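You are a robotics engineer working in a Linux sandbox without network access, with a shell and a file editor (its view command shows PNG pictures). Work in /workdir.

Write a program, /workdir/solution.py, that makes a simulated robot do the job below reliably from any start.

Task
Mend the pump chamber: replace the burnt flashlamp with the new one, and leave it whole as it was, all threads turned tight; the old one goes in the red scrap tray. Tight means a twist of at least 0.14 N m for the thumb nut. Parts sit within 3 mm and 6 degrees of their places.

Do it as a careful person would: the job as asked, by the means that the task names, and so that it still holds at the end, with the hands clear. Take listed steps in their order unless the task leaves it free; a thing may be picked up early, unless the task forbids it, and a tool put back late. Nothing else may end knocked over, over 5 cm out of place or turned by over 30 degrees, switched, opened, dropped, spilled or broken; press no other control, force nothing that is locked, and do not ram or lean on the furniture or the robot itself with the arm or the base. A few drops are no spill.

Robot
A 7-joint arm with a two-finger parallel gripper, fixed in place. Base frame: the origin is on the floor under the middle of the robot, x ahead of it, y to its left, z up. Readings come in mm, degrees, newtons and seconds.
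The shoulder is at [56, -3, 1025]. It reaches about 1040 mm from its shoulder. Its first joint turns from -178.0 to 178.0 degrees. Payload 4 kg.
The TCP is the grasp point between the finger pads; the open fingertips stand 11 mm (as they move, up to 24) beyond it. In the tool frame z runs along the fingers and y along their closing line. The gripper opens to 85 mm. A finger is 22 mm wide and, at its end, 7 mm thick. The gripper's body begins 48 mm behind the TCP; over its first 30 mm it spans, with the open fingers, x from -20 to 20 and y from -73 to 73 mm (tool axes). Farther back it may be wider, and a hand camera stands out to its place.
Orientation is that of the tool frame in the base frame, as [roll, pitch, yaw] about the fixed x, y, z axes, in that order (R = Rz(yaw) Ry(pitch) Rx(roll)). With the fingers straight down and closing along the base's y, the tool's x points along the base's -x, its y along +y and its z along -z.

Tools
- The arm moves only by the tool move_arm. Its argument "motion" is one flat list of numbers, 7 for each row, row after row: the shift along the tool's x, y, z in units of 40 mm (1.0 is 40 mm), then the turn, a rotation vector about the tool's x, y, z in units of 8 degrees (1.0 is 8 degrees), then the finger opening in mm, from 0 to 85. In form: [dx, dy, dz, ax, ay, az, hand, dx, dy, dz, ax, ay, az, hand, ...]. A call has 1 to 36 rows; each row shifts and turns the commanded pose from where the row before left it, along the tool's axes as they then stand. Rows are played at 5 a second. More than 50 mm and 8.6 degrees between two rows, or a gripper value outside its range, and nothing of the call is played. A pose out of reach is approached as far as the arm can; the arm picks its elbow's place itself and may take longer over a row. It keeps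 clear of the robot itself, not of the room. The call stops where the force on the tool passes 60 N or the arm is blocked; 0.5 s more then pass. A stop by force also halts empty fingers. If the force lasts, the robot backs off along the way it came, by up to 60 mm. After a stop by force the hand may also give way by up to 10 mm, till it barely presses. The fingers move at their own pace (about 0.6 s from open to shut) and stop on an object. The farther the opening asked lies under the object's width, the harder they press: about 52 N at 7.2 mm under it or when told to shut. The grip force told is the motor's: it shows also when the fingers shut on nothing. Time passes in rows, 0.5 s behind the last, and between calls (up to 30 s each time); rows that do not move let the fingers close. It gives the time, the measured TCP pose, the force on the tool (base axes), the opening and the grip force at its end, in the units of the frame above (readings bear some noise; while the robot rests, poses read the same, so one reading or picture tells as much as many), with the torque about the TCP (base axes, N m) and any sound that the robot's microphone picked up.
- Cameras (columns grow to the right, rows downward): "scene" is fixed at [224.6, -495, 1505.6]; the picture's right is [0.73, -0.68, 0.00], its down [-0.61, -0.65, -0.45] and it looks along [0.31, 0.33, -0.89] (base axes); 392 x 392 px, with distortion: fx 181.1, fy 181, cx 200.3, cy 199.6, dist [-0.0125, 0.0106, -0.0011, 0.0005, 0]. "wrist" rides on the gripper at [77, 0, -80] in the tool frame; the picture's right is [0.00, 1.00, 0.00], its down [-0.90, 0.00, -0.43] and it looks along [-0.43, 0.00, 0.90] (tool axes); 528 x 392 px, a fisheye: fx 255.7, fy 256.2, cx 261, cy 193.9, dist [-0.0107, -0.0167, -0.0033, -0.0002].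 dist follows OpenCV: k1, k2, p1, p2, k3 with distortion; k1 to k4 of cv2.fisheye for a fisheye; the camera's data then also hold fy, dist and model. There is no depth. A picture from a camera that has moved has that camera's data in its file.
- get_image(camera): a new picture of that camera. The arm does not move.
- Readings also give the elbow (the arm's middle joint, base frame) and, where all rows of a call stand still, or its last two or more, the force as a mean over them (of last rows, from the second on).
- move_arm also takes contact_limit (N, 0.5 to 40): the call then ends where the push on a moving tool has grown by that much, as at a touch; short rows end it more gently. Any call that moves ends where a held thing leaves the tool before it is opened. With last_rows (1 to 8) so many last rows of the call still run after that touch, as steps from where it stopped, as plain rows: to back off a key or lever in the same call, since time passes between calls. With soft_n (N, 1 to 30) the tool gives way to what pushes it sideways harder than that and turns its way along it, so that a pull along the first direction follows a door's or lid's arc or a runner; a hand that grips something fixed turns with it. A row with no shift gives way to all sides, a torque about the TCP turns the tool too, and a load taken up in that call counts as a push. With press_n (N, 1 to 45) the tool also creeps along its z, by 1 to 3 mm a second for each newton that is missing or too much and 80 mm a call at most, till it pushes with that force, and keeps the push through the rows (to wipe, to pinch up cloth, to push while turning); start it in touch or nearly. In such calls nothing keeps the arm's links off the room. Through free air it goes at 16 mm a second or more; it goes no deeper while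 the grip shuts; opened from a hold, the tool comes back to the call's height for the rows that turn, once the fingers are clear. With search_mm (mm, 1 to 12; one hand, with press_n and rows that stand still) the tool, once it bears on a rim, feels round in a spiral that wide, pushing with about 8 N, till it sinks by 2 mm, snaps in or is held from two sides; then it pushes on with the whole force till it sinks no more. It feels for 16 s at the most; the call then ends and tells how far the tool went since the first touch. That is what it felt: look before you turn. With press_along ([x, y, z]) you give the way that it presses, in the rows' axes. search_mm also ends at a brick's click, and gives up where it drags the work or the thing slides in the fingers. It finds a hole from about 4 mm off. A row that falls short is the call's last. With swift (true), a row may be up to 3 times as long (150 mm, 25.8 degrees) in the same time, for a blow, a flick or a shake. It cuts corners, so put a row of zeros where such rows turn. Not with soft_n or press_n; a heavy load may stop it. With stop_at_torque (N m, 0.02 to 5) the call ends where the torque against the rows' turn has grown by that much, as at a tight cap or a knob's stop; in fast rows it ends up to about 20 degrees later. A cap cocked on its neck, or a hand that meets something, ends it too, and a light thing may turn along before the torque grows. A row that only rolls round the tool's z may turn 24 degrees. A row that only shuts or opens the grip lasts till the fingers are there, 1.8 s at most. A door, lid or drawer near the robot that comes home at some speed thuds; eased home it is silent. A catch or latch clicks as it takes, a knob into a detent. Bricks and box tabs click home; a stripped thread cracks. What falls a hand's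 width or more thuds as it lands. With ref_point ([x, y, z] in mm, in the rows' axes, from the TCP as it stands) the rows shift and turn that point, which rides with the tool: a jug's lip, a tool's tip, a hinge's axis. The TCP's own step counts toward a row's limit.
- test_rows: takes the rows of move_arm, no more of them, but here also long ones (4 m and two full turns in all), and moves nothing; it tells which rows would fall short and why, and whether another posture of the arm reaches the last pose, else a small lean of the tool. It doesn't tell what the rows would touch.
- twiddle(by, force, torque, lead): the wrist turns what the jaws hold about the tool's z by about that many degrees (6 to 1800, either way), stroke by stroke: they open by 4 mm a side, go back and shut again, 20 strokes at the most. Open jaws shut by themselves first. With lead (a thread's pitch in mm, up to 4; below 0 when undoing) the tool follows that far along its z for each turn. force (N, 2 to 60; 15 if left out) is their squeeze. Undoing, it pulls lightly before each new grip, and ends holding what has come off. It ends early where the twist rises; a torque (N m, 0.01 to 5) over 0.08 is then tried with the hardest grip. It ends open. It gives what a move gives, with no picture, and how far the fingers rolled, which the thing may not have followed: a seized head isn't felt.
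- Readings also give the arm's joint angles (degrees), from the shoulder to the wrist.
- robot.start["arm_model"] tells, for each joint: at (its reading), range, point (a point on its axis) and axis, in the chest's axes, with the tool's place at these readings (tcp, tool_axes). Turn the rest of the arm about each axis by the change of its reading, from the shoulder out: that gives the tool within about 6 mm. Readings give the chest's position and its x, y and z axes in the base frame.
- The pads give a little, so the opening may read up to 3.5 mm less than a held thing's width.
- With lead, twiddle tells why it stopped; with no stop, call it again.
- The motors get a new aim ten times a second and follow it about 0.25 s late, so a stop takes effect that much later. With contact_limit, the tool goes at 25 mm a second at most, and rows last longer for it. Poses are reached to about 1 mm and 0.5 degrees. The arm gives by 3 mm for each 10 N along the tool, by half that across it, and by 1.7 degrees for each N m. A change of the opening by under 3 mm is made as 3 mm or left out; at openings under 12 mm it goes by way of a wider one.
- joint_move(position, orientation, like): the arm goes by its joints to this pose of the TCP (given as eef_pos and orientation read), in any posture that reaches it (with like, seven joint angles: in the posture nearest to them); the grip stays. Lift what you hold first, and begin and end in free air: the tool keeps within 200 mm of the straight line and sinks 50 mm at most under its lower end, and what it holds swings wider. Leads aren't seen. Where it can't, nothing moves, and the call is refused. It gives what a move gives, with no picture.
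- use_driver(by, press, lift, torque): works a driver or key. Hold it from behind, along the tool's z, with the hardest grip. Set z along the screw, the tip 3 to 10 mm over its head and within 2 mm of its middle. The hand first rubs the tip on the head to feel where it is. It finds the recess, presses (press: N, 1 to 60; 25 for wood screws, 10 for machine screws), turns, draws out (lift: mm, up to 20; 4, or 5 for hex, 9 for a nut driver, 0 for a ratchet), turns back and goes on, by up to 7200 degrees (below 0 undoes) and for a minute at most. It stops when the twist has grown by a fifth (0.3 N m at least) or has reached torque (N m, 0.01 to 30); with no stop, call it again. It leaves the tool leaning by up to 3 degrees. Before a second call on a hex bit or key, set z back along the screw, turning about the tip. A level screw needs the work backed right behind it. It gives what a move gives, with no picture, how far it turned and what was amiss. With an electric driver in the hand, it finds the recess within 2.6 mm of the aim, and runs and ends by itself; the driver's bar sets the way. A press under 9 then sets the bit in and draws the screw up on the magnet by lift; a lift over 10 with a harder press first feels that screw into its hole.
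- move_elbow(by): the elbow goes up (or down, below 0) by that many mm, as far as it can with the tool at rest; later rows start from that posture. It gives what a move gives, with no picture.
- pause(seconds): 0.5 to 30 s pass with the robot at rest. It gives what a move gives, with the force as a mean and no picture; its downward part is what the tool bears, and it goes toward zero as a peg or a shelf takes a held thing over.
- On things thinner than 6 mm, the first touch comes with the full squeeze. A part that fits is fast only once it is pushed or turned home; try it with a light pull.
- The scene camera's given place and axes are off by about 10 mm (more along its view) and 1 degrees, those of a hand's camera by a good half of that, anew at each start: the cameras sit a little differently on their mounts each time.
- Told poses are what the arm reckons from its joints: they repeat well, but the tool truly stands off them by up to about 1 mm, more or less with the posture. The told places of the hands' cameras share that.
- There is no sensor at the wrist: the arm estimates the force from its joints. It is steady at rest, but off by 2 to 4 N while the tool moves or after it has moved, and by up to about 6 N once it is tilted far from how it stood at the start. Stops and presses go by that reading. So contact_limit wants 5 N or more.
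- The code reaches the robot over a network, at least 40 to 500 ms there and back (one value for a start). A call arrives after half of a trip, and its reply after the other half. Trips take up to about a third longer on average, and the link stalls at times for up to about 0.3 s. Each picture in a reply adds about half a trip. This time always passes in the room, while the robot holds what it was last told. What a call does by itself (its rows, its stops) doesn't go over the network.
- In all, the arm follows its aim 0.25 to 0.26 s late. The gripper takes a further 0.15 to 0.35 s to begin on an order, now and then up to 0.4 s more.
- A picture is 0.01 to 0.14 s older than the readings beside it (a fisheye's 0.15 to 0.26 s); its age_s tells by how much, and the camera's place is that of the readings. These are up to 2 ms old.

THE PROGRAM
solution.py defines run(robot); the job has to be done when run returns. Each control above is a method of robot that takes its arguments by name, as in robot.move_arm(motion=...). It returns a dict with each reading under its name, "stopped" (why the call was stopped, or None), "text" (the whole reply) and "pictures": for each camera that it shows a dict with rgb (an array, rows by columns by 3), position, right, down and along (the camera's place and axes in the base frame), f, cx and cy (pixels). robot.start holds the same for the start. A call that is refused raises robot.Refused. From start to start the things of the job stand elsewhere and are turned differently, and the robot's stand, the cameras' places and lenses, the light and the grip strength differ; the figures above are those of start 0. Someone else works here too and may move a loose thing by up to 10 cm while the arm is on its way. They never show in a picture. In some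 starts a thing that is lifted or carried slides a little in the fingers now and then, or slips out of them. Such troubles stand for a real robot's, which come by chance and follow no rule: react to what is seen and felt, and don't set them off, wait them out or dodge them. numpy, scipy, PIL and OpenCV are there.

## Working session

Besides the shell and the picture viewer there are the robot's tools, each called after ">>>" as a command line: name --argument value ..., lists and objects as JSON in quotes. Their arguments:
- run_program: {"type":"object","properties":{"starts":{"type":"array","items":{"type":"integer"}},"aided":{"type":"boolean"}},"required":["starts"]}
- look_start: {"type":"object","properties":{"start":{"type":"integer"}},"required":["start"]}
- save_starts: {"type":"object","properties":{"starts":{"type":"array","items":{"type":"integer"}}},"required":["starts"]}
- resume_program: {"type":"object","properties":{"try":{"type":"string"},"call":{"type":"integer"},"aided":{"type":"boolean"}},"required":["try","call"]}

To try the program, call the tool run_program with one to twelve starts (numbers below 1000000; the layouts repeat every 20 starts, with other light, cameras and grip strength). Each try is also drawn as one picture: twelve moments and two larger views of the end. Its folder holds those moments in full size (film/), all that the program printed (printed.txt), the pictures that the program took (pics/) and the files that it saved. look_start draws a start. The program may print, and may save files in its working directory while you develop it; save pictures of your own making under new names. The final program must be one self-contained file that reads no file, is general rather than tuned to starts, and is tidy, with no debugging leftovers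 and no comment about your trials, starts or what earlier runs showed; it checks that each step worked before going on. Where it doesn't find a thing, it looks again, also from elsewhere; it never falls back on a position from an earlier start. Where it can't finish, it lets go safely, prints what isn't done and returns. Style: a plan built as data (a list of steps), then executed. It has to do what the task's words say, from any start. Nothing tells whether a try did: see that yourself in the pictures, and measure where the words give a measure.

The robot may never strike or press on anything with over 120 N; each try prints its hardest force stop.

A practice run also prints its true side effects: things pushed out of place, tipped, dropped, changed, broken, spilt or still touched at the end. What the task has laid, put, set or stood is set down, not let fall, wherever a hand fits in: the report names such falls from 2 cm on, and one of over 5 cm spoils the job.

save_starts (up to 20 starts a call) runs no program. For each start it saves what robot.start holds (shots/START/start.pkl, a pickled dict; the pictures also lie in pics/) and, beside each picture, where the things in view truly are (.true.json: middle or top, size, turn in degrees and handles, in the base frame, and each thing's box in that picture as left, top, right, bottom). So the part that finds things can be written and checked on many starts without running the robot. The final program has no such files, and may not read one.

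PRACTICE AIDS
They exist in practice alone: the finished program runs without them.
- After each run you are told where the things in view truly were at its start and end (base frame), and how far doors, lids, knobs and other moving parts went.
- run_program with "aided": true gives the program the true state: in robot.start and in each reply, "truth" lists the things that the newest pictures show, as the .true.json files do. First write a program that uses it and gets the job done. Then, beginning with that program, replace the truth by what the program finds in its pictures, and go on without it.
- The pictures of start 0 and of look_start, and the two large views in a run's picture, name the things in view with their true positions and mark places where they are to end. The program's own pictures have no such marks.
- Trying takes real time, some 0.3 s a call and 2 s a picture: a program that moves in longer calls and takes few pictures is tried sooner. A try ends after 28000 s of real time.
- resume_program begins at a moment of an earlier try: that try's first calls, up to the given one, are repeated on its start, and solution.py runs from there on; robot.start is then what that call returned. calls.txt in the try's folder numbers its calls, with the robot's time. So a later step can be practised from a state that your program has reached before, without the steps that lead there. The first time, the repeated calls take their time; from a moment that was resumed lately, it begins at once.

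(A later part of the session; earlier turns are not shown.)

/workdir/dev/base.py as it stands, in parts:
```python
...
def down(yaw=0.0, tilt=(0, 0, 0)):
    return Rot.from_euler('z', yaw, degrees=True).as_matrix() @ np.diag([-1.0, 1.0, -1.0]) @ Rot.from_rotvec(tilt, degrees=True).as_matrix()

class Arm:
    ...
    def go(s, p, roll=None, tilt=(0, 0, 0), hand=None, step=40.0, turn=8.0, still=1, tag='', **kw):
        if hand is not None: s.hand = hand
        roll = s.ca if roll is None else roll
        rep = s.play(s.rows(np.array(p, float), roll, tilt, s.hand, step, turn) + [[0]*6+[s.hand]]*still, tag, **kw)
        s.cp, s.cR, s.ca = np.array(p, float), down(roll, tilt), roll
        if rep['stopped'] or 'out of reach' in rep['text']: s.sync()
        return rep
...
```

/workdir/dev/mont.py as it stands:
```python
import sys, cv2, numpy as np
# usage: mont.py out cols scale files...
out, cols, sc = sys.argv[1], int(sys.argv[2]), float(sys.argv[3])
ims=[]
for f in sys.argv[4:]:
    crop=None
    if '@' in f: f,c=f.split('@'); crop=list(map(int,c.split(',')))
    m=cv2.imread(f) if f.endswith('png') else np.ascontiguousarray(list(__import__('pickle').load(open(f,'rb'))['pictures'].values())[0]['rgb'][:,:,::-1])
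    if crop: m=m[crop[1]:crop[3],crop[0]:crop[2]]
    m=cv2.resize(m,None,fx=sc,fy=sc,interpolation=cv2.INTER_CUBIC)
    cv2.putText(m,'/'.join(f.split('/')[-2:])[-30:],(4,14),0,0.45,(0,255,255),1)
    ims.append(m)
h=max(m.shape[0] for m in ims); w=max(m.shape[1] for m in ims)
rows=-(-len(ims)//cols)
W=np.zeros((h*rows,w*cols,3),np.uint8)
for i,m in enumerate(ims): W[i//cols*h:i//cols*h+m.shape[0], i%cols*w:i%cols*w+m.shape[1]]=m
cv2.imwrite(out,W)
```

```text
c1 17.4 [610.6, -30.4, 1050.0] [-179.6, 0.0, -90.2] F [0.3, 2.1, -0.3] T [-0.29, 0.03, 0.02] w 85.2 0.0 
c2 23.2 [610.1, -90.5, 1050.2] [179.8, 0.0, 90.3] F [0.8, 0.8, -0.5] T [-0.22, 0.13, 0.09] w 85.2 0.1 
c3 27.0 [539.9, -60.3, 1030.9] [-179.9, -35.2, -0.1] F [-0.3, 1.8, -1.5] T [-0.35, -0.14, -0.21] w 85.2 0.2 
c4 29.2 [610.3, -80.5, 1040.7] [-154.8, -9.9, -2.3] F [0.2, 1.4, -1.7] T [-0.18, -0.06, -0.02] w 85.2 0.2 
c5 31.8 [610.2, -40.4, 1040.1] [154.7, -10.0, 2.2] F [0.4, 0.8, -1.1] T [-0.09, 0.14, 0.02] w 85.2 0.1 
c6 36.6 [619.9, -30.5, 1040.4] [180.0, 0.4, -135.0] F [0.6, 0.7, -0.9] T [-0.12, 0.1, 0.02] w 85.2 0.0 
[9.8, 36.8, 28.2, 58.1, -16.8, 88.4, -121.1]
x 39.0 [509.7, -160.7, 1100.4] [-179.6, 0.1, -89.8] F [2.1, 1.5, -0.8] T [-0.16, 0.39, 0.0] w 0.0 35.9 
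x 41.1 [510.9, -310.9, 1080.2] [-179.8, 0.0, -89.8] F [0.7, 0.6, -1.4] T [-0.12, 0.01, -0.01] w 85.2 0.1 
l 42.7 [473.6, -346.1, 1019.9] [-179.6, 0.0, -81.9] F [0.7, 1.2, -0.1] T [-0.12, 0.09, 0.01] w 85.2 0.1 
l 44.6 [473.4, -345.3, 980.2] [-179.9, -0.2, -81.9] F [0.3, 0.7, -1.5] T [-0.26, 0.1, 0.11] w 29.4 0.1

start 28: the program ran to its end; ended at 43 s after 28 calls; force stops 0; side effects: none; picture: runs/010_start28/film.png
truly, at the start (base frame, mm): new flashlamp middle [403.0, -289.0, 926.0], turned -95.0 degrees; chamber cover middle [510.0, -10.0, 950.0], turned -90.0 degrees; thumb nut middle [510.0, 89.0, 984.0], turned -90.0 degrees; thumb nut middle [510.0, -109.0, 984.0], turned -90.0 degrees; red scrap tray top [531.0, -298.0, 904.0], turned -96.0 degrees; lamp rest middle [403.0, -289.0, 914.0], turned -95.0 degrees; scrap tray middle [531.0, -298.0, 911.0], turned -96.0 degrees; long steel post middle [620.0, -190.0, 952.0], turned -90.0 degrees; laser safety glasses middle [672.0, -30.0, 925.0], turned -80.0 degrees; short steel post middle [690.0, -230.0, 940.0], turned -90.0 degrees
truly, at the end (base frame, mm): new flashlamp middle [403.0, -289.0, 926.0], turned -95.0 degrees; chamber cover middle [510.0, -10.0, 950.0], turned -90.0 degrees; thumb nut middle [510.0, 89.0, 984.0], turned -90.0 degrees; thumb nut middle [510.0, -109.0, 984.0], turned -90.0 degrees; red scrap tray top [531.0, -298.0, 904.0], turned -96.0 degrees; lamp rest middle [403.0, -289.0, 914.0], turned -95.0 degrees; scrap tray middle [531.0, -298.0, 911.0], turned -96.0 degrees; long steel post middle [620.0, -190.0, 952.0], turned -90.0 degrees; short steel post middle [690.0, -230.0, 940.0], turned -90.0 degrees; grey glass filter middle [700.0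, -321.0, 931.0], turned -90.0 degrees; red glass filter middle [700.0, -356.0, 931.0], turned -90.0 degrees; filter rack middle [700.0, -350.0, 913.0], turned -90.0 degrees; blue glass filter middle [700.0, -391.0, 931.0], turned -90.0 degrees; laser safety glasses middle [672.0, -30.0, 925.0], turned -80.0 degrees; beam viewing card middle [620.0, -580.0, 901.0], turned -82.0 degrees
truly, parts that move: laser power knob turns from 0 (shut) to 270 (open) degrees: 135 at the start, 135 to 135 on the way, 135 at the end; laser switch turns from 0 (shut) to 90 (open) degrees: 0 at the start, 0 to 0 on the way, 0 at the end
jm 8.5 [469.5, -40.4, 1184.7] [-179.9, -25.2, -0.2] F [1.3, 0.8, 0.8] T [-0.06, 0.35, -0.13] w 85.2 0.1 
[-14.0, -4.4, -4.9, 90.6, -4.5, 68.9, 9.5]
s 9.5 [470.3, -39.8, 1184.9] [179.7, -24.8, 0.4] F [1.3, 0.6, 0.9] T [-0.02, 0.39, -0.18] w 85.2 0.1 
s 11.4 [420.8, -199.8, 1185.1] [179.8, -24.8, 0.4] F [0.8, 0.9, -0.3] T [-0.02, 0.25, -0.05] w 85.2 0.1 
c0 13.7 [470.2, -9.5, 1049.8] [179.8, 0.2, 0.2] F [0.0, -1.0, 0.6] T [0.3, -0.04, 0.11] w 85.2 0.1 
c1 17.0 [509.7, 20.3, 1050.2] [179.6, 0.0, -90.0] F [-1.1, 2.2, 0.4] T [-0.2, -0.08, -0.09] w 85.2 0.1 
c2 22.6 [509.9, -39.8, 1050.0] [-179.7, 0.1, 90.4] F [1.5, 0.0, -0.2] T [0.06, 0.27, 0.03] w 85.2 0.0 
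c3 26.1 [439.6, -9.8, 1030.3] [-180.0, -34.9, 0.4] F [0.4, -0.3, 1.0] T [0.24, 0.27, -0.18] w 85.2 0.1 
c4 28.0 [509.6, -30.3, 1040.1] [-154.8, -9.5, -1.7] F [-0.4, 1.2, 0.7] T [-0.25, -0.01, -0.17] w 85.2 0.2 
c5 30.3 [509.3, 11.0, 1039.9] [154.5, -9.6, 2.6] F [0.0, -0.9, 0.2] T [0.24, 0.09, -0.16] w 85.2 0.0 
c6 34.8 [519.3, 20.1, 1040.3] [179.8, -0.1, -134.8] F [0.3, 0.6, -0.1] T [-0.01, -0.02, -0.16] w 85.2 0.0 
[7.5, 21.3, 7.6, 81.1, -2.9, 78.0, -134.5]
x 37.0 [410.2, -110.4, 1100.6] [180.0, 0.0, -89.8] F [0.7, 0.8, 0.1] T [-0.07, 0.1, 0.04] w 0.0 27.5 
x 38.7 [410.5, -260.1, 1080.3] [179.8, 0.0, -89.7] F [-1.0, 2.1, 1.0] T [-0.16, -0.03, -0.05] w 85.2 0.1 
l 40.0 [403.6, -289.1, 1020.4] [179.6, 0.0, -94.8] F [-0.3, 0.4, 1.2] T [0.07, -0.06, -0.02] w 85.2 0.0 
l 41.7 [403.6, -289.0, 980.6] [179.6, 0.0, -94.8] F [-0.4, 1.2, -0.1] T [-0.06, -0.12, -0.14] w 30.0 0.1

start 29: the program ran to its end; ended at 46 s after 28 calls; force stops 0; side effects: none; picture: runs/010_start29/film.png
truly, at the start (base frame, mm): new flashlamp middle [513.0, -391.0, 926.0], turned -102.0 degrees; chamber cover middle [660.0, -110.0, 950.0], turned -90.0 degrees; thumb nut middle [660.0, -11.0, 984.0], turned -90.0 degrees; thumb nut middle [660.0, -209.0, 984.0], turned -90.0 degrees; red scrap tray top [687.0, -373.0, 904.0], turned -99.0 degrees
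truly, at the end (base frame, mm): new flashlamp middle [513.0, -391.0, 926.0], turned -102.0 degrees; chamber cover middle [660.0, -110.0, 950.0], turned -90.0 degrees; thumb nut middle [660.0, -11.0, 984.0], turned -90.0 degrees; thumb nut middle [660.0, -209.0, 984.0], turned -90.0 degrees; red scrap tray top [687.0, -373.0, 904.0], turned -99.0 degrees; lamp rest middle [513.0, -391.0, 914.0], turned -102.0 degrees; scrap tray middle [687.0, -373.0, 911.0], turned -99.0 degrees; long steel post middle [770.0, -290.0, 952.0], turned -90.0 degrees; short steel post middle [840.0, -330.0, 940.0], turned -90.0 degrees; grey glass filter middle [850.0, -421.0, 931.0], turned -90.0 degrees; red glass filter middle [850.0, -456.0, 931.0], turned -90.0 degrees; filter rack middle [850.0, -450.0, 913.0], turned -90.0 degrees; blue glass filter middle [850.0, -491.0, 931.0], turned -90.0 degrees; laser safety glasses middle [822.0, -130.0, 925.0], turned -80.0 degrees; beam viewing card middle [770.0, -680.0, 901.0], turned -82.0 degrees; post holder thumbscrew middle [895.0, -590.0, 950.0], turned to 0.0 degrees (shut 0.0, open 360.0)
truly, parts that move: laser power knob turns from 0 (shut) to 270 (open) degrees: 135 at the start, 135 to 135 on the way, 135 at the end; laser switch turns from 0 (shut) to 90 (open) degrees: 0 at the start, 0 to 0 on the way, 0 at the end; post holder thumbscrew turns from 0 (shut) to 360 (open) degrees: 0 at the start, 0 to 0 on the way, 0 at the end
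jm 7.7 [469.9, -39.3, 1184.9] [179.8, -25.1, 0.1] F [-1.0, 1.0, -0.3] T [-0.07, 0.07, -0.07] w 85.1 0.1 
[-17.4, -4.2, -8.4, 90.4, -4.5, 69.0, 9.6]
s 8.8 [470.0, -41.0, 1185.1] [-179.8, -24.7, -0.1] F [-0.6, 1.1, -0.1] T [0.0, 0.1, -0.08] w 85.1 0.0 
s 10.9 [419.8, -201.2, 1184.2] [-179.8, -24.8, -0.1] F [-1.1, -1.5, 1.3] T [0.24, 0.09, 0.16] w 85.1 0.0 
c0 13.4 [619.4, -109.5, 1049.0] [-179.8, 0.3, 0.1] F [0.1, -0.5, -1.5] T [0.14, 0.04, 0.03] w 85.1 0.0 
c1 16.9 [659.6, -80.0, 1049.5] [180.0, 0.2, -90.1] F [0.1, -0.2, 1.1] T [0.17, -0.01, -0.02] w 85.1 0.1 
c2 22.6 [659.7, -140.1, 1048.7] [179.9, -0.2, 90.0] F [0.5, 0.0, -0.4] T [0.11, -0.06, -0.06] w 85.1 0.1 
c3 26.3 [589.6, -109.9, 1029.4] [-180.0, -35.0, 0.2] F [-1.1, -0.1, 1.4] T [0.09, 0.14, 0.03] w 85.1 0.0 
c4 28.5 [659.5, -130.1, 1039.3] [-154.6, -9.5, -2.1] F [-1.5, 0.7, -0.4] T [0.26, -0.28, -0.06] w 85.1 0.0 
c5 31.0 [659.5, -90.3, 1039.7] [155.0, -9.5, 2.4] F [-0.5, -0.4, 0.4] T [0.11, 0.0, 0.04] w 85.1 0.0 
c6 35.7 [669.3, -79.9, 1038.9] [179.8, 0.1, -135.1] F [-0.3, 0.4, 1.1] T [0.03, 0.04, -0.08] w 85.1 0.1 
[-4.9, 45.9, 8.8, 38.6, -6.5, 96.0, -124.7]
x 38.0 [559.9, -210.4, 1099.8] [179.9, 0.3, -89.8] F [-0.4, 0.2, -0.3] T [0.02, -0.06, -0.06] w 0.0 40.5 
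x 40.2 [559.7, -360.3, 1078.6] [179.7, 0.2, -90.0] F [-1.5, 0.4, 0.0] T [-0.05, -0.16, 0.02] w 84.7 0.0 
l 41.9 [512.9, -391.5, 1018.4] [179.8, 0.2, -101.9] F [-0.3, 0.1, 0.8] T [0.15, 0.02, -0.08] w 84.7 0.0 
l 43.7 [513.0, -391.1, 978.7] [179.8, 0.2, -101.9] F [-0.1, 0.4, 0.6] T [0.07, 0.01, -0.05] w 30.0 0.0

start 30: the program ran to its end; ended at 53 s after 28 calls; force stops 0; side effects: none; picture: runs/010_start30/film.png
truly, at the start (base frame, mm): new flashlamp middle [484.0, -289.0, 926.0], turned -65.0 degrees; chamber cover middle [560.0, -10.0, 950.0], turned -90.0 degrees; thumb nut middle [560.0, 89.0, 984.0], turned -90.0 degrees; thumb nut middle [560.0, -109.0, 984.0], turned -90.0 degrees; red scrap tray top [432.0, -18.0, 905.0], turned -91.0 degrees; lamp rest middle [484.0, -289.0, 914.0], turned -65.0 degrees; scrap tray middle [432.0, -18.0, 912.0], turned -91.0 degrees
truly, at the end (base frame, mm): new flashlamp middle [484.0, -289.0, 926.0], turned -65.0 degrees; chamber cover middle [560.0, -10.0, 950.0], turned -90.0 degrees; red scrap tray top [432.0, -18.0, 905.0], turned -91.0 degrees; lamp rest middle [484.0, -289.0, 914.0], turned -65.0 degrees; long steel post middle [670.0, -190.0, 952.0], turned -90.0 degrees; short steel post middle [740.0, -230.0, 940.0], turned -90.0 degrees; grey glass filter middle [750.0, -321.0, 931.0], turned -90.0 degrees; red glass filter middle [750.0, -356.0, 931.0], turned -90.0 degrees; filter rack middle [750.0, -350.0, 913.0], turned -90.0 degrees; blue glass filter middle [750.0, -391.0, 931.0], turned -90.0 degrees; scrap tray middle [432.0, -18.0, 912.0], turned -91.0 degrees; laser safety glasses middle [722.0, -30.0, 925.0], turned -80.0 degrees
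truly, parts that move: laser power knob turns from 0 (shut) to 270 (open) degrees: 135 at the start, 135 to 135 on the way, 135 at the end; laser switch turns from 0 (shut) to 90 (open) degrees: 0 at the start, 0 to 0 on the way, 0 at the end
jm 7.4 [469.8, -40.0, 1185.0] [179.9, -25.1, -0.1] F [0.7, 1.0, 0.1] T [-0.14, 0.03, -0.16] w 85.1 0.0 
[-15.9, -4.3, -6.8, 90.4, -4.4, 69.0, 9.5]
s 8.7 [470.6, -40.2, 1185.2] [-179.8, -24.9, 0.1] F [2.1, 0.0, 0.1] T [-0.05, 0.27, -0.08] w 85.1 0.0 
s 11.3 [419.8, -201.0, 1184.8] [-179.7, -24.9, 0.1] F [1.7, 0.2, 0.4] T [-0.01, 0.41, -0.13] w 85.1 0.0 
c0 14.4 [520.3, -9.7, 1049.5] [-179.9, 0.2, 0.1] F [0.5, -0.2, -0.8] T [0.1, 0.06, -0.1] w 85.1 0.1 
c1 18.6 [560.0, 20.3, 1049.8] [179.8, 0.2, -89.9] F [0.7, 0.2, 0.0] T [-0.06, 0.08, -0.1] w 85.1 0.1 
c2 24.9 [559.7, -40.6, 1050.0] [180.0, -0.1, 90.5] F [0.1, 1.1, -0.4] T [-0.09, 0.01, -0.04] w 85.1 0.0 
c3 29.2 [490.1, -9.6, 1029.8] [-179.8, -34.9, 0.1] F [2.3, -0.9, 0.8] T [0.07, 0.35, 0.05] w 85.1 0.1 
c4 31.8 [559.8, -29.8, 1040.0] [-154.8, -9.5, -2.1] F [0.3, 0.5, 0.1] T [-0.09, 0.07, -0.02] w 85.1 0.0 
c5 34.8 [559.7, 9.7, 1039.7] [154.6, -9.5, 2.2] F [0.6, -1.1, -0.8] T [0.12, -0.07, -0.3] w 85.1 0.0 
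c6 40.1 [569.9, 20.1, 1039.8] [179.7, 0.1, -134.7] F [-0.1, -1.4, -0.7] T [0.26, -0.03, -0.06] w 85.1 0.0 
[10.4, 28.5, 14.6, 70.4, -7.2, 82.1, -131.2]
x 42.9 [459.8, -110.4, 1100.2] [180.0, 0.1, -89.9] F [-0.1, 0.7, -0.8] T [-0.12, 0.11, -0.15] w 0.0 29.4 
x 45.4 [461.1, -260.6, 1079.0] [179.8, 0.2, -89.7] F [0.7, 0.8, 0.2] T [-0.19, 0.21, -0.15] w 85.1 0.0 
l 47.8 [485.0, -289.5, 1019.1] [-179.8, 0.4, -64.6] F [0.4, -0.1, -0.5] T [0.05, 0.12, -0.14] w 85.1 0.0 
l 50.3 [485.2, -288.9, 979.5] [179.8, 0.3, -64.7] F [0.6, 0.0, 0.1] T [0.0, 0.17, -0.11] w 30.0 0.1

start 31: the program ran to its end; ended at 42 s after 28 calls; force stops 0; side effects: none; picture: runs/010_start31/film.png
truly, at the start (base frame, mm): new flashlamp middle [536.0, -306.0, 926.0], turned -107.0 degrees; chamber cover middle [660.0, -10.0, 950.0], turned -90.0 degrees; thumb nut middle [660.0, -109.0, 984.0], turned -90.0 degrees; red scrap tray top [685.0, -301.0, 904.0], turned -87.0 degrees; lamp rest middle [536.0, -306.0, 914.0], turned -107.0 degrees
truly, at the end (base frame, mm): new flashlamp middle [536.0, -306.0, 926.0], turned -107.0 degrees; chamber cover middle [660.0, -10.0, 950.0], turned -90.0 degrees; thumb nut middle [660.0, -109.0, 984.0], turned -90.0 degrees; red scrap tray top [685.0, -301.0, 904.0], turned -87.0 degrees; lamp rest middle [536.0, -306.0, 914.0], turned -107.0 degrees; scrap tray middle [685.0, -301.0, 911.0], turned -87.0 degrees; long steel post middle [770.0, -190.0, 952.0], turned -90.0 degrees; short steel post middle [840.0, -230.0, 940.0], turned -90.0 degrees; grey glass filter middle [850.0, -321.0, 931.0], turned -90.0 degrees; red glass filter middle [850.0, -356.0, 931.0], turned -90.0 degrees; filter rack middle [850.0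, -350.0, 913.0], turned -90.0 degrees; blue glass filter middle [850.0, -391.0, 931.0], turned -90.0 degrees; laser safety glasses middle [822.0, -30.0, 925.0], turned -80.0 degrees; beam viewing card middle [770.0, -580.0, 901.0], turned -82.0 degrees
truly, parts that move: laser power knob turns from 0 (shut) to 270 (open) degrees: 135 at the start, 135 to 135 on the way, 135 at the end; laser switch turns from 0 (shut) to 90 (open) degrees: 0 at the start, 0 to 0 on the way, 0 at the end
jm 7.5 [470.0, -39.9, 1184.8] [-180.0, -25.0, 0.1] F [-0.6, -1.0, -0.6] T [0.19, -0.45, 0.08] w 85.2 0.1 
[-19.6, -4.1, -10.0, 90.2, -5.0, 69.2, 10.3]
s 8.4 [470.1, -40.0, 1184.9] [-180.0, -25.0, 0.0] F [-0.5, -1.0, -0.6] T [0.18, -0.43, 0.07] w 85.2 0.1 
s 10.3 [419.6, -200.6, 1184.4] [-179.9, -25.1, 0.0] F [-1.1, 0.3, -1.2] T [0.0, -0.21, -0.02] w 85.2 0.0 
c0 12.8 [619.8, -9.9, 1050.1] [179.8, 0.0, -0.2] F [0.5, -0.9, -1.0] T [0.02, -0.15, -0.06] w 85.2 0.0 
c1 16.1 [659.8, 20.3, 1049.8] [179.8, -0.1, -90.4] F [0.1, -0.9, -0.5] T [0.33, 0.0, -0.02] w 85.2 0.0 
c2 21.5 [659.6, -40.2, 1050.1] [179.8, 0.1, 90.0] F [-1.4, -0.6, -0.3] T [0.18, -0.23, -0.1] w 85.2 0.1 
c3 25.0 [590.1, -10.1, 1030.4] [179.9, -35.1, 0.0] F [-1.1, -0.6, -1.5] T [0.17, -0.39, 0.06] w 85.2 0.1 
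c4 26.8 [659.2, -30.4, 1040.1] [-154.7, -9.8, -2.2] F [-1.0, 0.2, -0.5] T [0.41, -0.26, 0.11] w 85.2 0.1 
c5 29.1 [660.0, 10.0, 1040.4] [154.9, -9.8, 1.9] F [0.3, -0.8, -0.2] T [0.1, -0.17, 0.06] w 85.2 0.0 
c6 33.6 [669.3, 19.3, 1040.0] [-180.0, 0.1, -135.2] F [-0.3, -1.7, -1.4] T [0.43, -0.05, 0.12] w 85.2 0.0 
[6.0, 44.7, 12.8, 41.0, -9.1, 95.0, -132.8]
x 35.6 [559.2, -110.2, 1100.1] [-179.9, 0.0, -89.8] F [0.8, -0.7, -0.4] T [0.26, 0.11, -0.08] w 0.0 51.3 
x 37.4 [559.7, -260.1, 1080.0] [179.8, -0.1, -90.0] F [-0.6, -0.2, -1.1] T [0.09, -0.14, -0.18] w 85.2 0.1 
l 38.8 [535.4, -306.0, 1020.1] [-179.8, 0.0, -106.9] F [0.0, -0.7, -0.6] T [0.27, -0.06, 0.03] w 85.2 0.2 
l 40.7 [535.4, -306.3, 979.8] [-179.9, 0.1, -106.9] F [-0.2, -0.9, 0.2] T [0.26, -0.02, 0.19] w 30.4 0.1

start 32: the program ran to its end; ended at 43 s after 28 calls; force stops 0; side effects: none; picture: runs/010_start32/film.png
truly, at the start (base frame, mm): new flashlamp middle [533.0, -176.0, 926.0], turned -84.0 degrees; chamber cover middle [660.0, 90.0, 950.0], turned -90.0 degrees; thumb nut middle [660.0, 189.0, 984.0], turned -90.0 degrees; red scrap tray top [671.0, -185.0, 904.0], turned -91.0 degrees; lamp rest middle [533.0, -176.0, 914.0], turned -84.0 degrees; scrap tray middle [671.0, -185.0, 911.0], turned -91.0 degrees
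truly, at the end (base frame, mm): new flashlamp middle [533.0, -176.0, 926.0], turned -84.0 degrees; chamber cover middle [660.0, 90.0, 950.0], turned -90.0 degrees; thumb nut middle [660.0, 189.0, 984.0], turned -90.0 degrees; red scrap tray top [671.0, -185.0, 904.0], turned -91.0 degrees; lamp rest middle [533.0, -176.0, 914.0], turned -84.0 degrees; scrap tray middle [671.0, -185.0, 911.0], turned -91.0 degrees; long steel post middle [770.0, -90.0, 952.0], turned -90.0 degrees; short steel post middle [840.0, -130.0, 940.0], turned -90.0 degrees; grey glass filter middle [850.0, -221.0, 931.0], turned -90.0 degrees; red glass filter middle [850.0, -256.0, 931.0], turned -90.0 degrees; filter rack middle [850.0, -250.0, 913.0], turned -90.0 degrees; blue glass filter middle [850.0, -291.0, 931.0], turned -90.0 degrees; laser safety glasses middle [822.0, 70.0, 925.0], turned -80.0 degrees
truly, parts that move: laser power knob turns from 0 (shut) to 270 (open) degrees: 135 at the start, 135 to 135 on the way, 135 at the end; laser switch turns from 0 (shut) to 90 (open) degrees: 0 at the start, 0 to 0 on the way, 0 at the end
jm 8.3 [470.4, -39.9, 1184.8] [-180.0, -25.1, 0.0] F [-0.3, -0.3, 2.3] T [0.08, -0.12, 0.11] w 85.2 0.0 
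[-18.8, -4.2, -9.3, 90.3, -4.9, 69.0, 10.0]
s 9.3 [469.8, -39.9, 1184.8] [-180.0, -25.1, -0.1] F [0.6, -0.2, 2.1] T [0.21, -0.03, 0.08] w 85.2 0.1 
s 11.3 [419.1, -200.3, 1185.0] [-179.9, -25.1, -0.1] F [-0.6, 1.0, 1.3] T [-0.06, -0.14, -0.03] w 85.2 0.0 
c0 14.5 [619.6, 90.3, 1049.7] [179.9, 0.0, 0.0] F [-2.1, 0.2, 1.0] T [-0.17, -0.35, -0.02] w 85.2 0.0 
c1 17.9 [659.1, 120.0, 1049.7] [-179.9, -0.1, -90.2] F [-1.4, 0.7, 0.4] T [0.01, -0.44, -0.1] w 85.2 0.0 
c2 23.5 [658.9, 59.8, 1049.8] [180.0, 0.1, 90.1] F [-0.8, 2.0, 0.7] T [-0.36, -0.14, -0.01] w 85.2 0.0 
c3 27.3 [588.4, 90.0, 1030.3] [-179.9, -34.9, -0.2] F [1.2, -1.3, 0.9] T [0.32, -0.08, 0.27] w 85.2 0.1 
c4 29.3 [659.3, 69.6, 1039.7] [-154.5, -9.6, -2.4] F [-0.9, 0.0, 0.7] T [-0.05, -0.27, 0.03] w 85.2 0.0 
c5 31.7 [658.4, 110.2, 1039.7] [154.7, -9.6, 2.0] F [-0.3, -0.1, 1.9] T [0.19, -0.03, 0.06] w 85.2 0.0 
c6 33.8 [660.7, 112.6, 1039.6] [162.3, -7.0, -37.7] F [-0.7, 0.1, 1.5] T [-0.08, -0.15, 0.06] w 85.2 0.1 
     ['out of reach, approached as far as the arm can: row 6 (row 6: joint 6 at its end (1 is at the shoulder); short by 2.0 mm and 6.0 degrees)']
[20.3, 59.9, 20.6, 12.2, -0.6, 118.0, -47.4]
x 36.2 [559.7, -11.0, 1099.7] [-179.8, 0.1, -90.1] F [0.2, 0.8, 0.1] T [-0.08, -0.1, 0.03] w 0.0 44.3 
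x 38.1 [559.6, -161.0, 1079.4] [179.9, 0.0, -89.9] F [-1.7, 1.8, 0.9] T [-0.35, -0.31, -0.12] w 84.8 0.0 
l 39.5 [532.7, -176.3, 1020.0] [180.0, -0.2, -83.9] F [-0.1, 0.6, 0.9] T [0.07, -0.16, 0.06] w 84.8 0.0 
l 41.3 [532.8, -176.3, 980.0] [180.0, -0.2, -83.9] F [-1.1, 1.3, -0.3] T [-0.25, -0.27, 0.01] w 30.4 0.1
```

```bash
cd /workdir; ls runs; cut -c1-160 runs/*_start22/printed.txt; grep -h "out of reach" runs/*start[23]?/printed.txt | cut -c1-200
```

```text
002_start1
003_start0
004_start0
005_start0
006_start0
007_start0
008_start0
009_start0
010_start21
010_start22
010_start23
010_start24
010_start25
010_start26
010_start27
010_start28
010_start29
010_start30
010_start31
010_start32
jm 7.5 [469.8, -39.9, 1184.6] [-179.8, -24.8, 0.0] F [3.2, -2.4, 0.1] T [0.29, 0.31, 0.28] w 85.2 0.2 
[-19.5, -4.0, -9.8, 90.1, -5.2, 69.4, 10.3]
s 8.6 [469.6, -40.0, 1186.0] [-180.0, -25.3, 0.1] F [2.4, -2.0, -0.9] T [0.25, 0.19, 0.2] w 85.2 0.0 
s 10.6 [419.4, -200.6, 1185.3] [-179.9, -25.3, 0.0] F [1.6, 0.0, -1.7] T [-0.01, 0.17, 0.0] w 85.2 0.0 
c0 13.0 [570.4, -110.2, 1050.1] [179.8, -0.1, 0.0] F [1.2, -0.1, -0.4] T [-0.1, 0.12, -0.01] w 85.2 0.1 
c1 16.4 [610.2, -80.4, 1050.9] [-179.9, -0.3, -90.0] F [1.9, -1.4, -0.7] T [0.13, 0.28, 0.02] w 85.2 0.0 
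c2 22.1 [610.4, -140.3, 1050.0] [179.8, 0.2, 90.1] F [1.3, -1.0, -0.1] T [0.15, 0.08, 0.15] w 85.2 0.0 
c3 25.7 [540.1, -110.9, 1031.1] [180.0, -35.6, 0.1] F [3.0, -3.4, -0.6] T [0.52, 0.23, 0.34] w 85.2 0.0 
c4 27.8 [609.7, -130.9, 1041.5] [-155.0, -10.0, -2.0] F [1.0, -0.4, 0.1] T [0.04, 0.11, 0.0] w 85.2 0.0 
c5 30.2 [610.6, -91.0, 1041.3] [154.5, -9.8, 2.3] F [0.8, -1.1, 0.1] T [0.21, -0.11, 0.03] w 85.2 0.0 
c6 34.8 [619.9, -81.2, 1040.5] [-179.9, 0.0, -135.0] F [3.2, -1.2, -0.1] T [0.22, 0.46, 0.01] w 85.2 0.1 
[2.8, 37.3, 24.4, 56.4, -14.5, 88.8, -117.7]
x 37.0 [510.0, -210.4, 1100.9] [-179.9, -0.3, -89.9] F [1.1, 0.6, -0.8] T [0.1, 0.05, -0.01] w 0.0 34.1 
x 38.9 [510.3, -361.0, 1080.9] [180.0, 0.0, -89.8] F [0.2, 0.2, 0.6] T [-0.01, 0.0, 0.04] w 85.2 0.1 
l 40.7 [603.1, -371.1, 1021.2] [180.0, -0.1, -114.9] F [1.4, 0.3, -2.0] T [0.0, 0.17, 0.07] w 85.2 0.1 
l 42.5 [603.1, -370.7, 981.0] [-179.9, -0.1, -114.9] F [-0.1, -1.9, -0.2] T [0.35, -0.22, 0.03] w 29.3 0.0 
     ['out of reach, approached as far as the arm can: row 6 (row 6: joint 6 at its end (1 is at the shoulder); short by 2.0 mm and 6.0 degrees)']
```

```bash
cd /workdir
python3 dev/mont.py m.png 4 0.9 $(for s in 21 22 23 25 29 30; do echo runs/010_start$s/s0.pkl; done) $(for n in c0 c1 c2 c3 c4 c6; do echo runs/010_start26/$n.pkl; done)
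```

```text
(no output)
```

View /workdir/m.png

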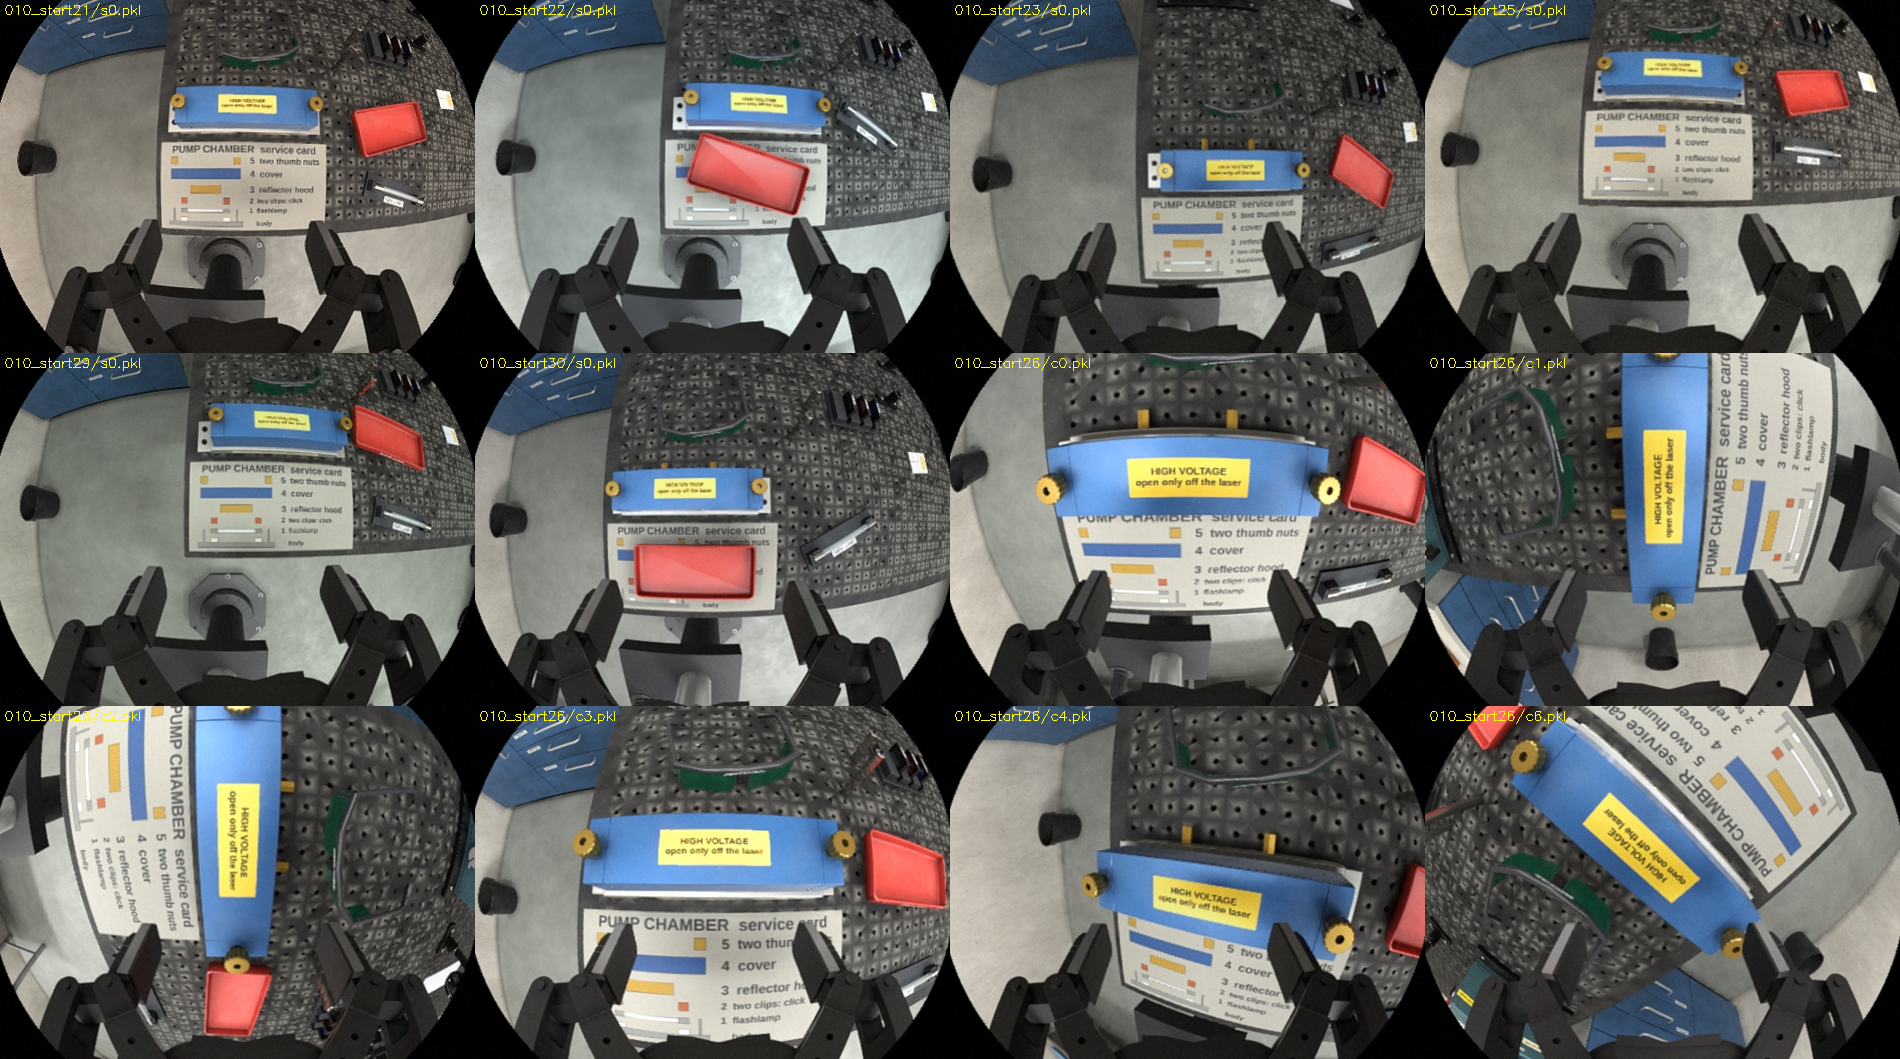

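```bash
cd /workdir && ls . dev runs && cat dev/base.py && cat dev/e7.py && cat dev/mont.py
```

```text
.:
all_scene.png
all_wrist.png
dev
m.png
m2.png
pics
runs
shots
solution.py
start0

dev:
base.py
e1.py
e2.py
e3.py
e4.py
e5.py
e6.py
e7.py
mont.py

runs:
002_start1
003_start0
004_start0
005_start0
006_start0
007_start0
008_start0
009_start0
010_start21
010_start22
010_start23
010_start24
010_start25
010_start26
010_start27
010_start28
010_start29
010_start30
010_start31
010_start32
import numpy as np, cv2, json, pickle
from scipy.spatial.transform import Rotation as Rot

def rot_of(rpy): return Rot.from_euler('xyz', rpy, degrees=True).as_matrix()
def down(yaw=0.0, tilt=(0, 0, 0)):
    return Rot.from_euler('z', yaw, degrees=True).as_matrix() @ np.diag([-1.0, 1.0, -1.0]) @ Rot.from_rotvec(tilt, degrees=True).as_matrix()

class Arm:
    def __init__(s, robot):
        s.r = robot; s.last = robot.start; s.hand = float(min(85, robot.start['grip_width'])); s.sync()
    def sync(s): s.cp, s.cR, s.ca = s.p, s.R, s.roll
    @property
    def p(s): return np.array(s.last['eef_pos'], float)
    @property
    def R(s): return rot_of(s.last['orientation'])
    def take(s, rep, tag=''):
        s.last = rep
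        if tag:
            print(tag, rep['clock'], rep['eef_pos'], rep['orientation'], 'F', rep['contact_force'], 'T', rep['torque'], 'w', rep['grip_width'], rep['grasp_force'], (rep['stopped'] or '')[:70])
        extra = [l[:200] for l in rep['text'].split('\n') if not l.startswith(('clock','eef_pos','orientation','contact_force','torque:','grip_width','grasp_force','joint angles','elbow','chest','joints allow','mean force','stopped'))]
        if extra: print('    ', extra)
        return rep
    @property
    def roll(s):
        p, R = s.p, s.R
        psi = np.degrees(np.arctan2(-R[0, 1], R[1, 1]))
        az = np.degrees(np.arctan2(p[1], p[0] - 56))
        return psi + 360 * np.round((s.last['joint angles'][6] + 180 + az - psi) / 360)
    def rows(s, p, a1, T1, hand, step=40.0, turn=8.0):
        p0, R0, a0 = s.cp, s.cR, s.ca
        T0 = Rot.from_matrix(down(a0).T @ R0).as_rotvec(degrees=True); T1 = np.array(T1, float)
        n = int(max(1, np.ceil(np.linalg.norm(p - p0) / step), np.ceil(np.hypot(a1 - a0, np.linalg.norm(T1 - T0)) / turn)))
        out = []; Ri = R0
        for i in range(1, n + 1):
            Rn = down(a0 + (a1 - a0) * i / n, T0 + (T1 - T0) * i / n)
            out.append(list(Ri.T @ (p - p0) / n / 40) + list(np.degrees(Rot.from_matrix(Ri.T @ Rn).as_rotvec()) / 8) + [hand])
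            Ri = Rn
        return out
    def play(s, rows, tag='', **kw):
        for i in range(0, len(rows), 36):
            rep = s.take(s.r.move_arm(motion=[float(v) for r in rows[i:i+36] for v in r], **kw), tag)
            if rep['stopped']: break
        return rep
    def go(s, p, roll=None, tilt=(0, 0, 0), hand=None, step=40.0, turn=8.0, still=1, tag='', **kw):
        if hand is not None: s.hand = hand
        roll = s.ca if roll is None else roll
        rep = s.play(s.rows(np.array(p, float), roll, tilt, s.hand, step, turn) + [[0]*6+[s.hand]]*still, tag, **kw)
        s.cp, s.cR, s.ca = np.array(p, float), down(roll, tilt), roll
        if rep['stopped'] or 'out of reach' in rep['text']: s.sync()
        return rep
    def grip(s, hand, n=1, tag='grip'):
        s.hand = hand
        return s.play([[0]*6+[hand]]*n, tag)
    def snap(s, name, cam='wrist'):
        rep = s.r.get_image(camera=cam)
        pic = rep['pictures'][cam]
        rep = dict(rep); rep['arm'] = {k: v for k, v in s.last.items() if k != 'pictures'}
        pickle.dump(rep, open(name + '.pkl', 'wb'))
        return rep
def tr(rep, *names):
    for t in rep['truth']:
        if any(n in t['name'] for n in names): print('      ', ' '.join(str(v) for k, v in t.items() if k != 'size'))
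def run(robot):
    a = Arm(robot)
    R = down(180, (0, 25, 0))
    a.take(robot.joint_move(position=[470, -40, 1185], orientation=list(Rot.from_matrix(R).as_euler('xyz', degrees=True)), like=[0, 0, 0, 70, 0, 80, 0]), 'jm'); a.sync()
    print(a.last['joint angles'])
    a.go([470, -40, 1185], 180, (0, 25, 0), tag='s'); r = a.snap('s0')
    a.go([420, -200, 1185], 180, (0, 25, 0), tag='s'); r2 = a.snap('s1')
    c = np.array([t for t in r['truth'] + r2['truth'] if t['name'] == 'chamber cover'][0]['centre'])
    views = [((-40, 0, 100), 180, (0, 0, 0)), ((0, 30, 100), 90, (0, 0, 0)), ((0, -30, 100), 270, (0, 0, 0)),
             ((-70, 0, 80), 180, (0, 35, 0)), ((0, -20, 90), 180, (25, 10, 0)), ((0, 20, 90), 180, (-25, 10, 0)), ((10, 30, 90), 45, (0, 0, 0))]
    for i, (d, roll, tilt) in enumerate(views):
        a.go(c + d, roll, tilt, tag='c%d' % i); a.snap('c%d' % i)
    print(a.last['joint angles'])
    a.go(c + [-100, -100, 150], 90, hand=0, tag='x'); a.snap('x0')
    a.go(c + [-100, -250, 130], 90, hand=85, tag='x'); r = a.snap('x1')
    for t in r['truth']:
        if t['name'] == 'new flashlamp':
            a.go(np.array(t['centre']) + [0, 0, 94], t['yaw'] % 180, tag='l'); a.snap('l0')
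            a.go(np.array(t['centre']) + [0, 0, 54], t['yaw'] % 180, hand=30, tag='l'); a.snap('l1')
            a.go(np.array(t['centre']) + [0, 0, 120], t['yaw'] % 180, hand=85)
import sys, cv2, numpy as np
# usage: mont.py out cols scale files...
out, cols, sc = sys.argv[1], int(sys.argv[2]), float(sys.argv[3])
ims=[]
for f in sys.argv[4:]:
    crop=None
    if '@' in f: f,c=f.split('@'); crop=list(map(int,c.split(',')))
    m=cv2.imread(f) if f.endswith('png') else np.ascontiguousarray(list(__import__('pickle').load(open(f,'rb'))['pictures'].values())[0]['rgb'][:,:,::-1])
    if crop: m=m[crop[1]:crop[3],crop[0]:crop[2]]
    m=cv2.resize(m,None,fx=sc,fy=sc,interpolation=cv2.INTER_CUBIC)
    cv2.putText(m,'/'.join(f.split('/')[-2:])[-30:],(4,14),0,0.45,(0,255,255),1)
    ims.append(m)
h=max(m.shape[0] for m in ims); w=max(m.shape[1] for m in ims)
rows=-(-len(ims)//cols)
W=np.zeros((h*rows,w*cols,3),np.uint8)
for i,m in enumerate(ims): W[i//cols*h:i//cols*h+m.shape[0], i%cols*w:i%cols*w+m.shape[1]]=m
cv2.imwrite(out,W)
```

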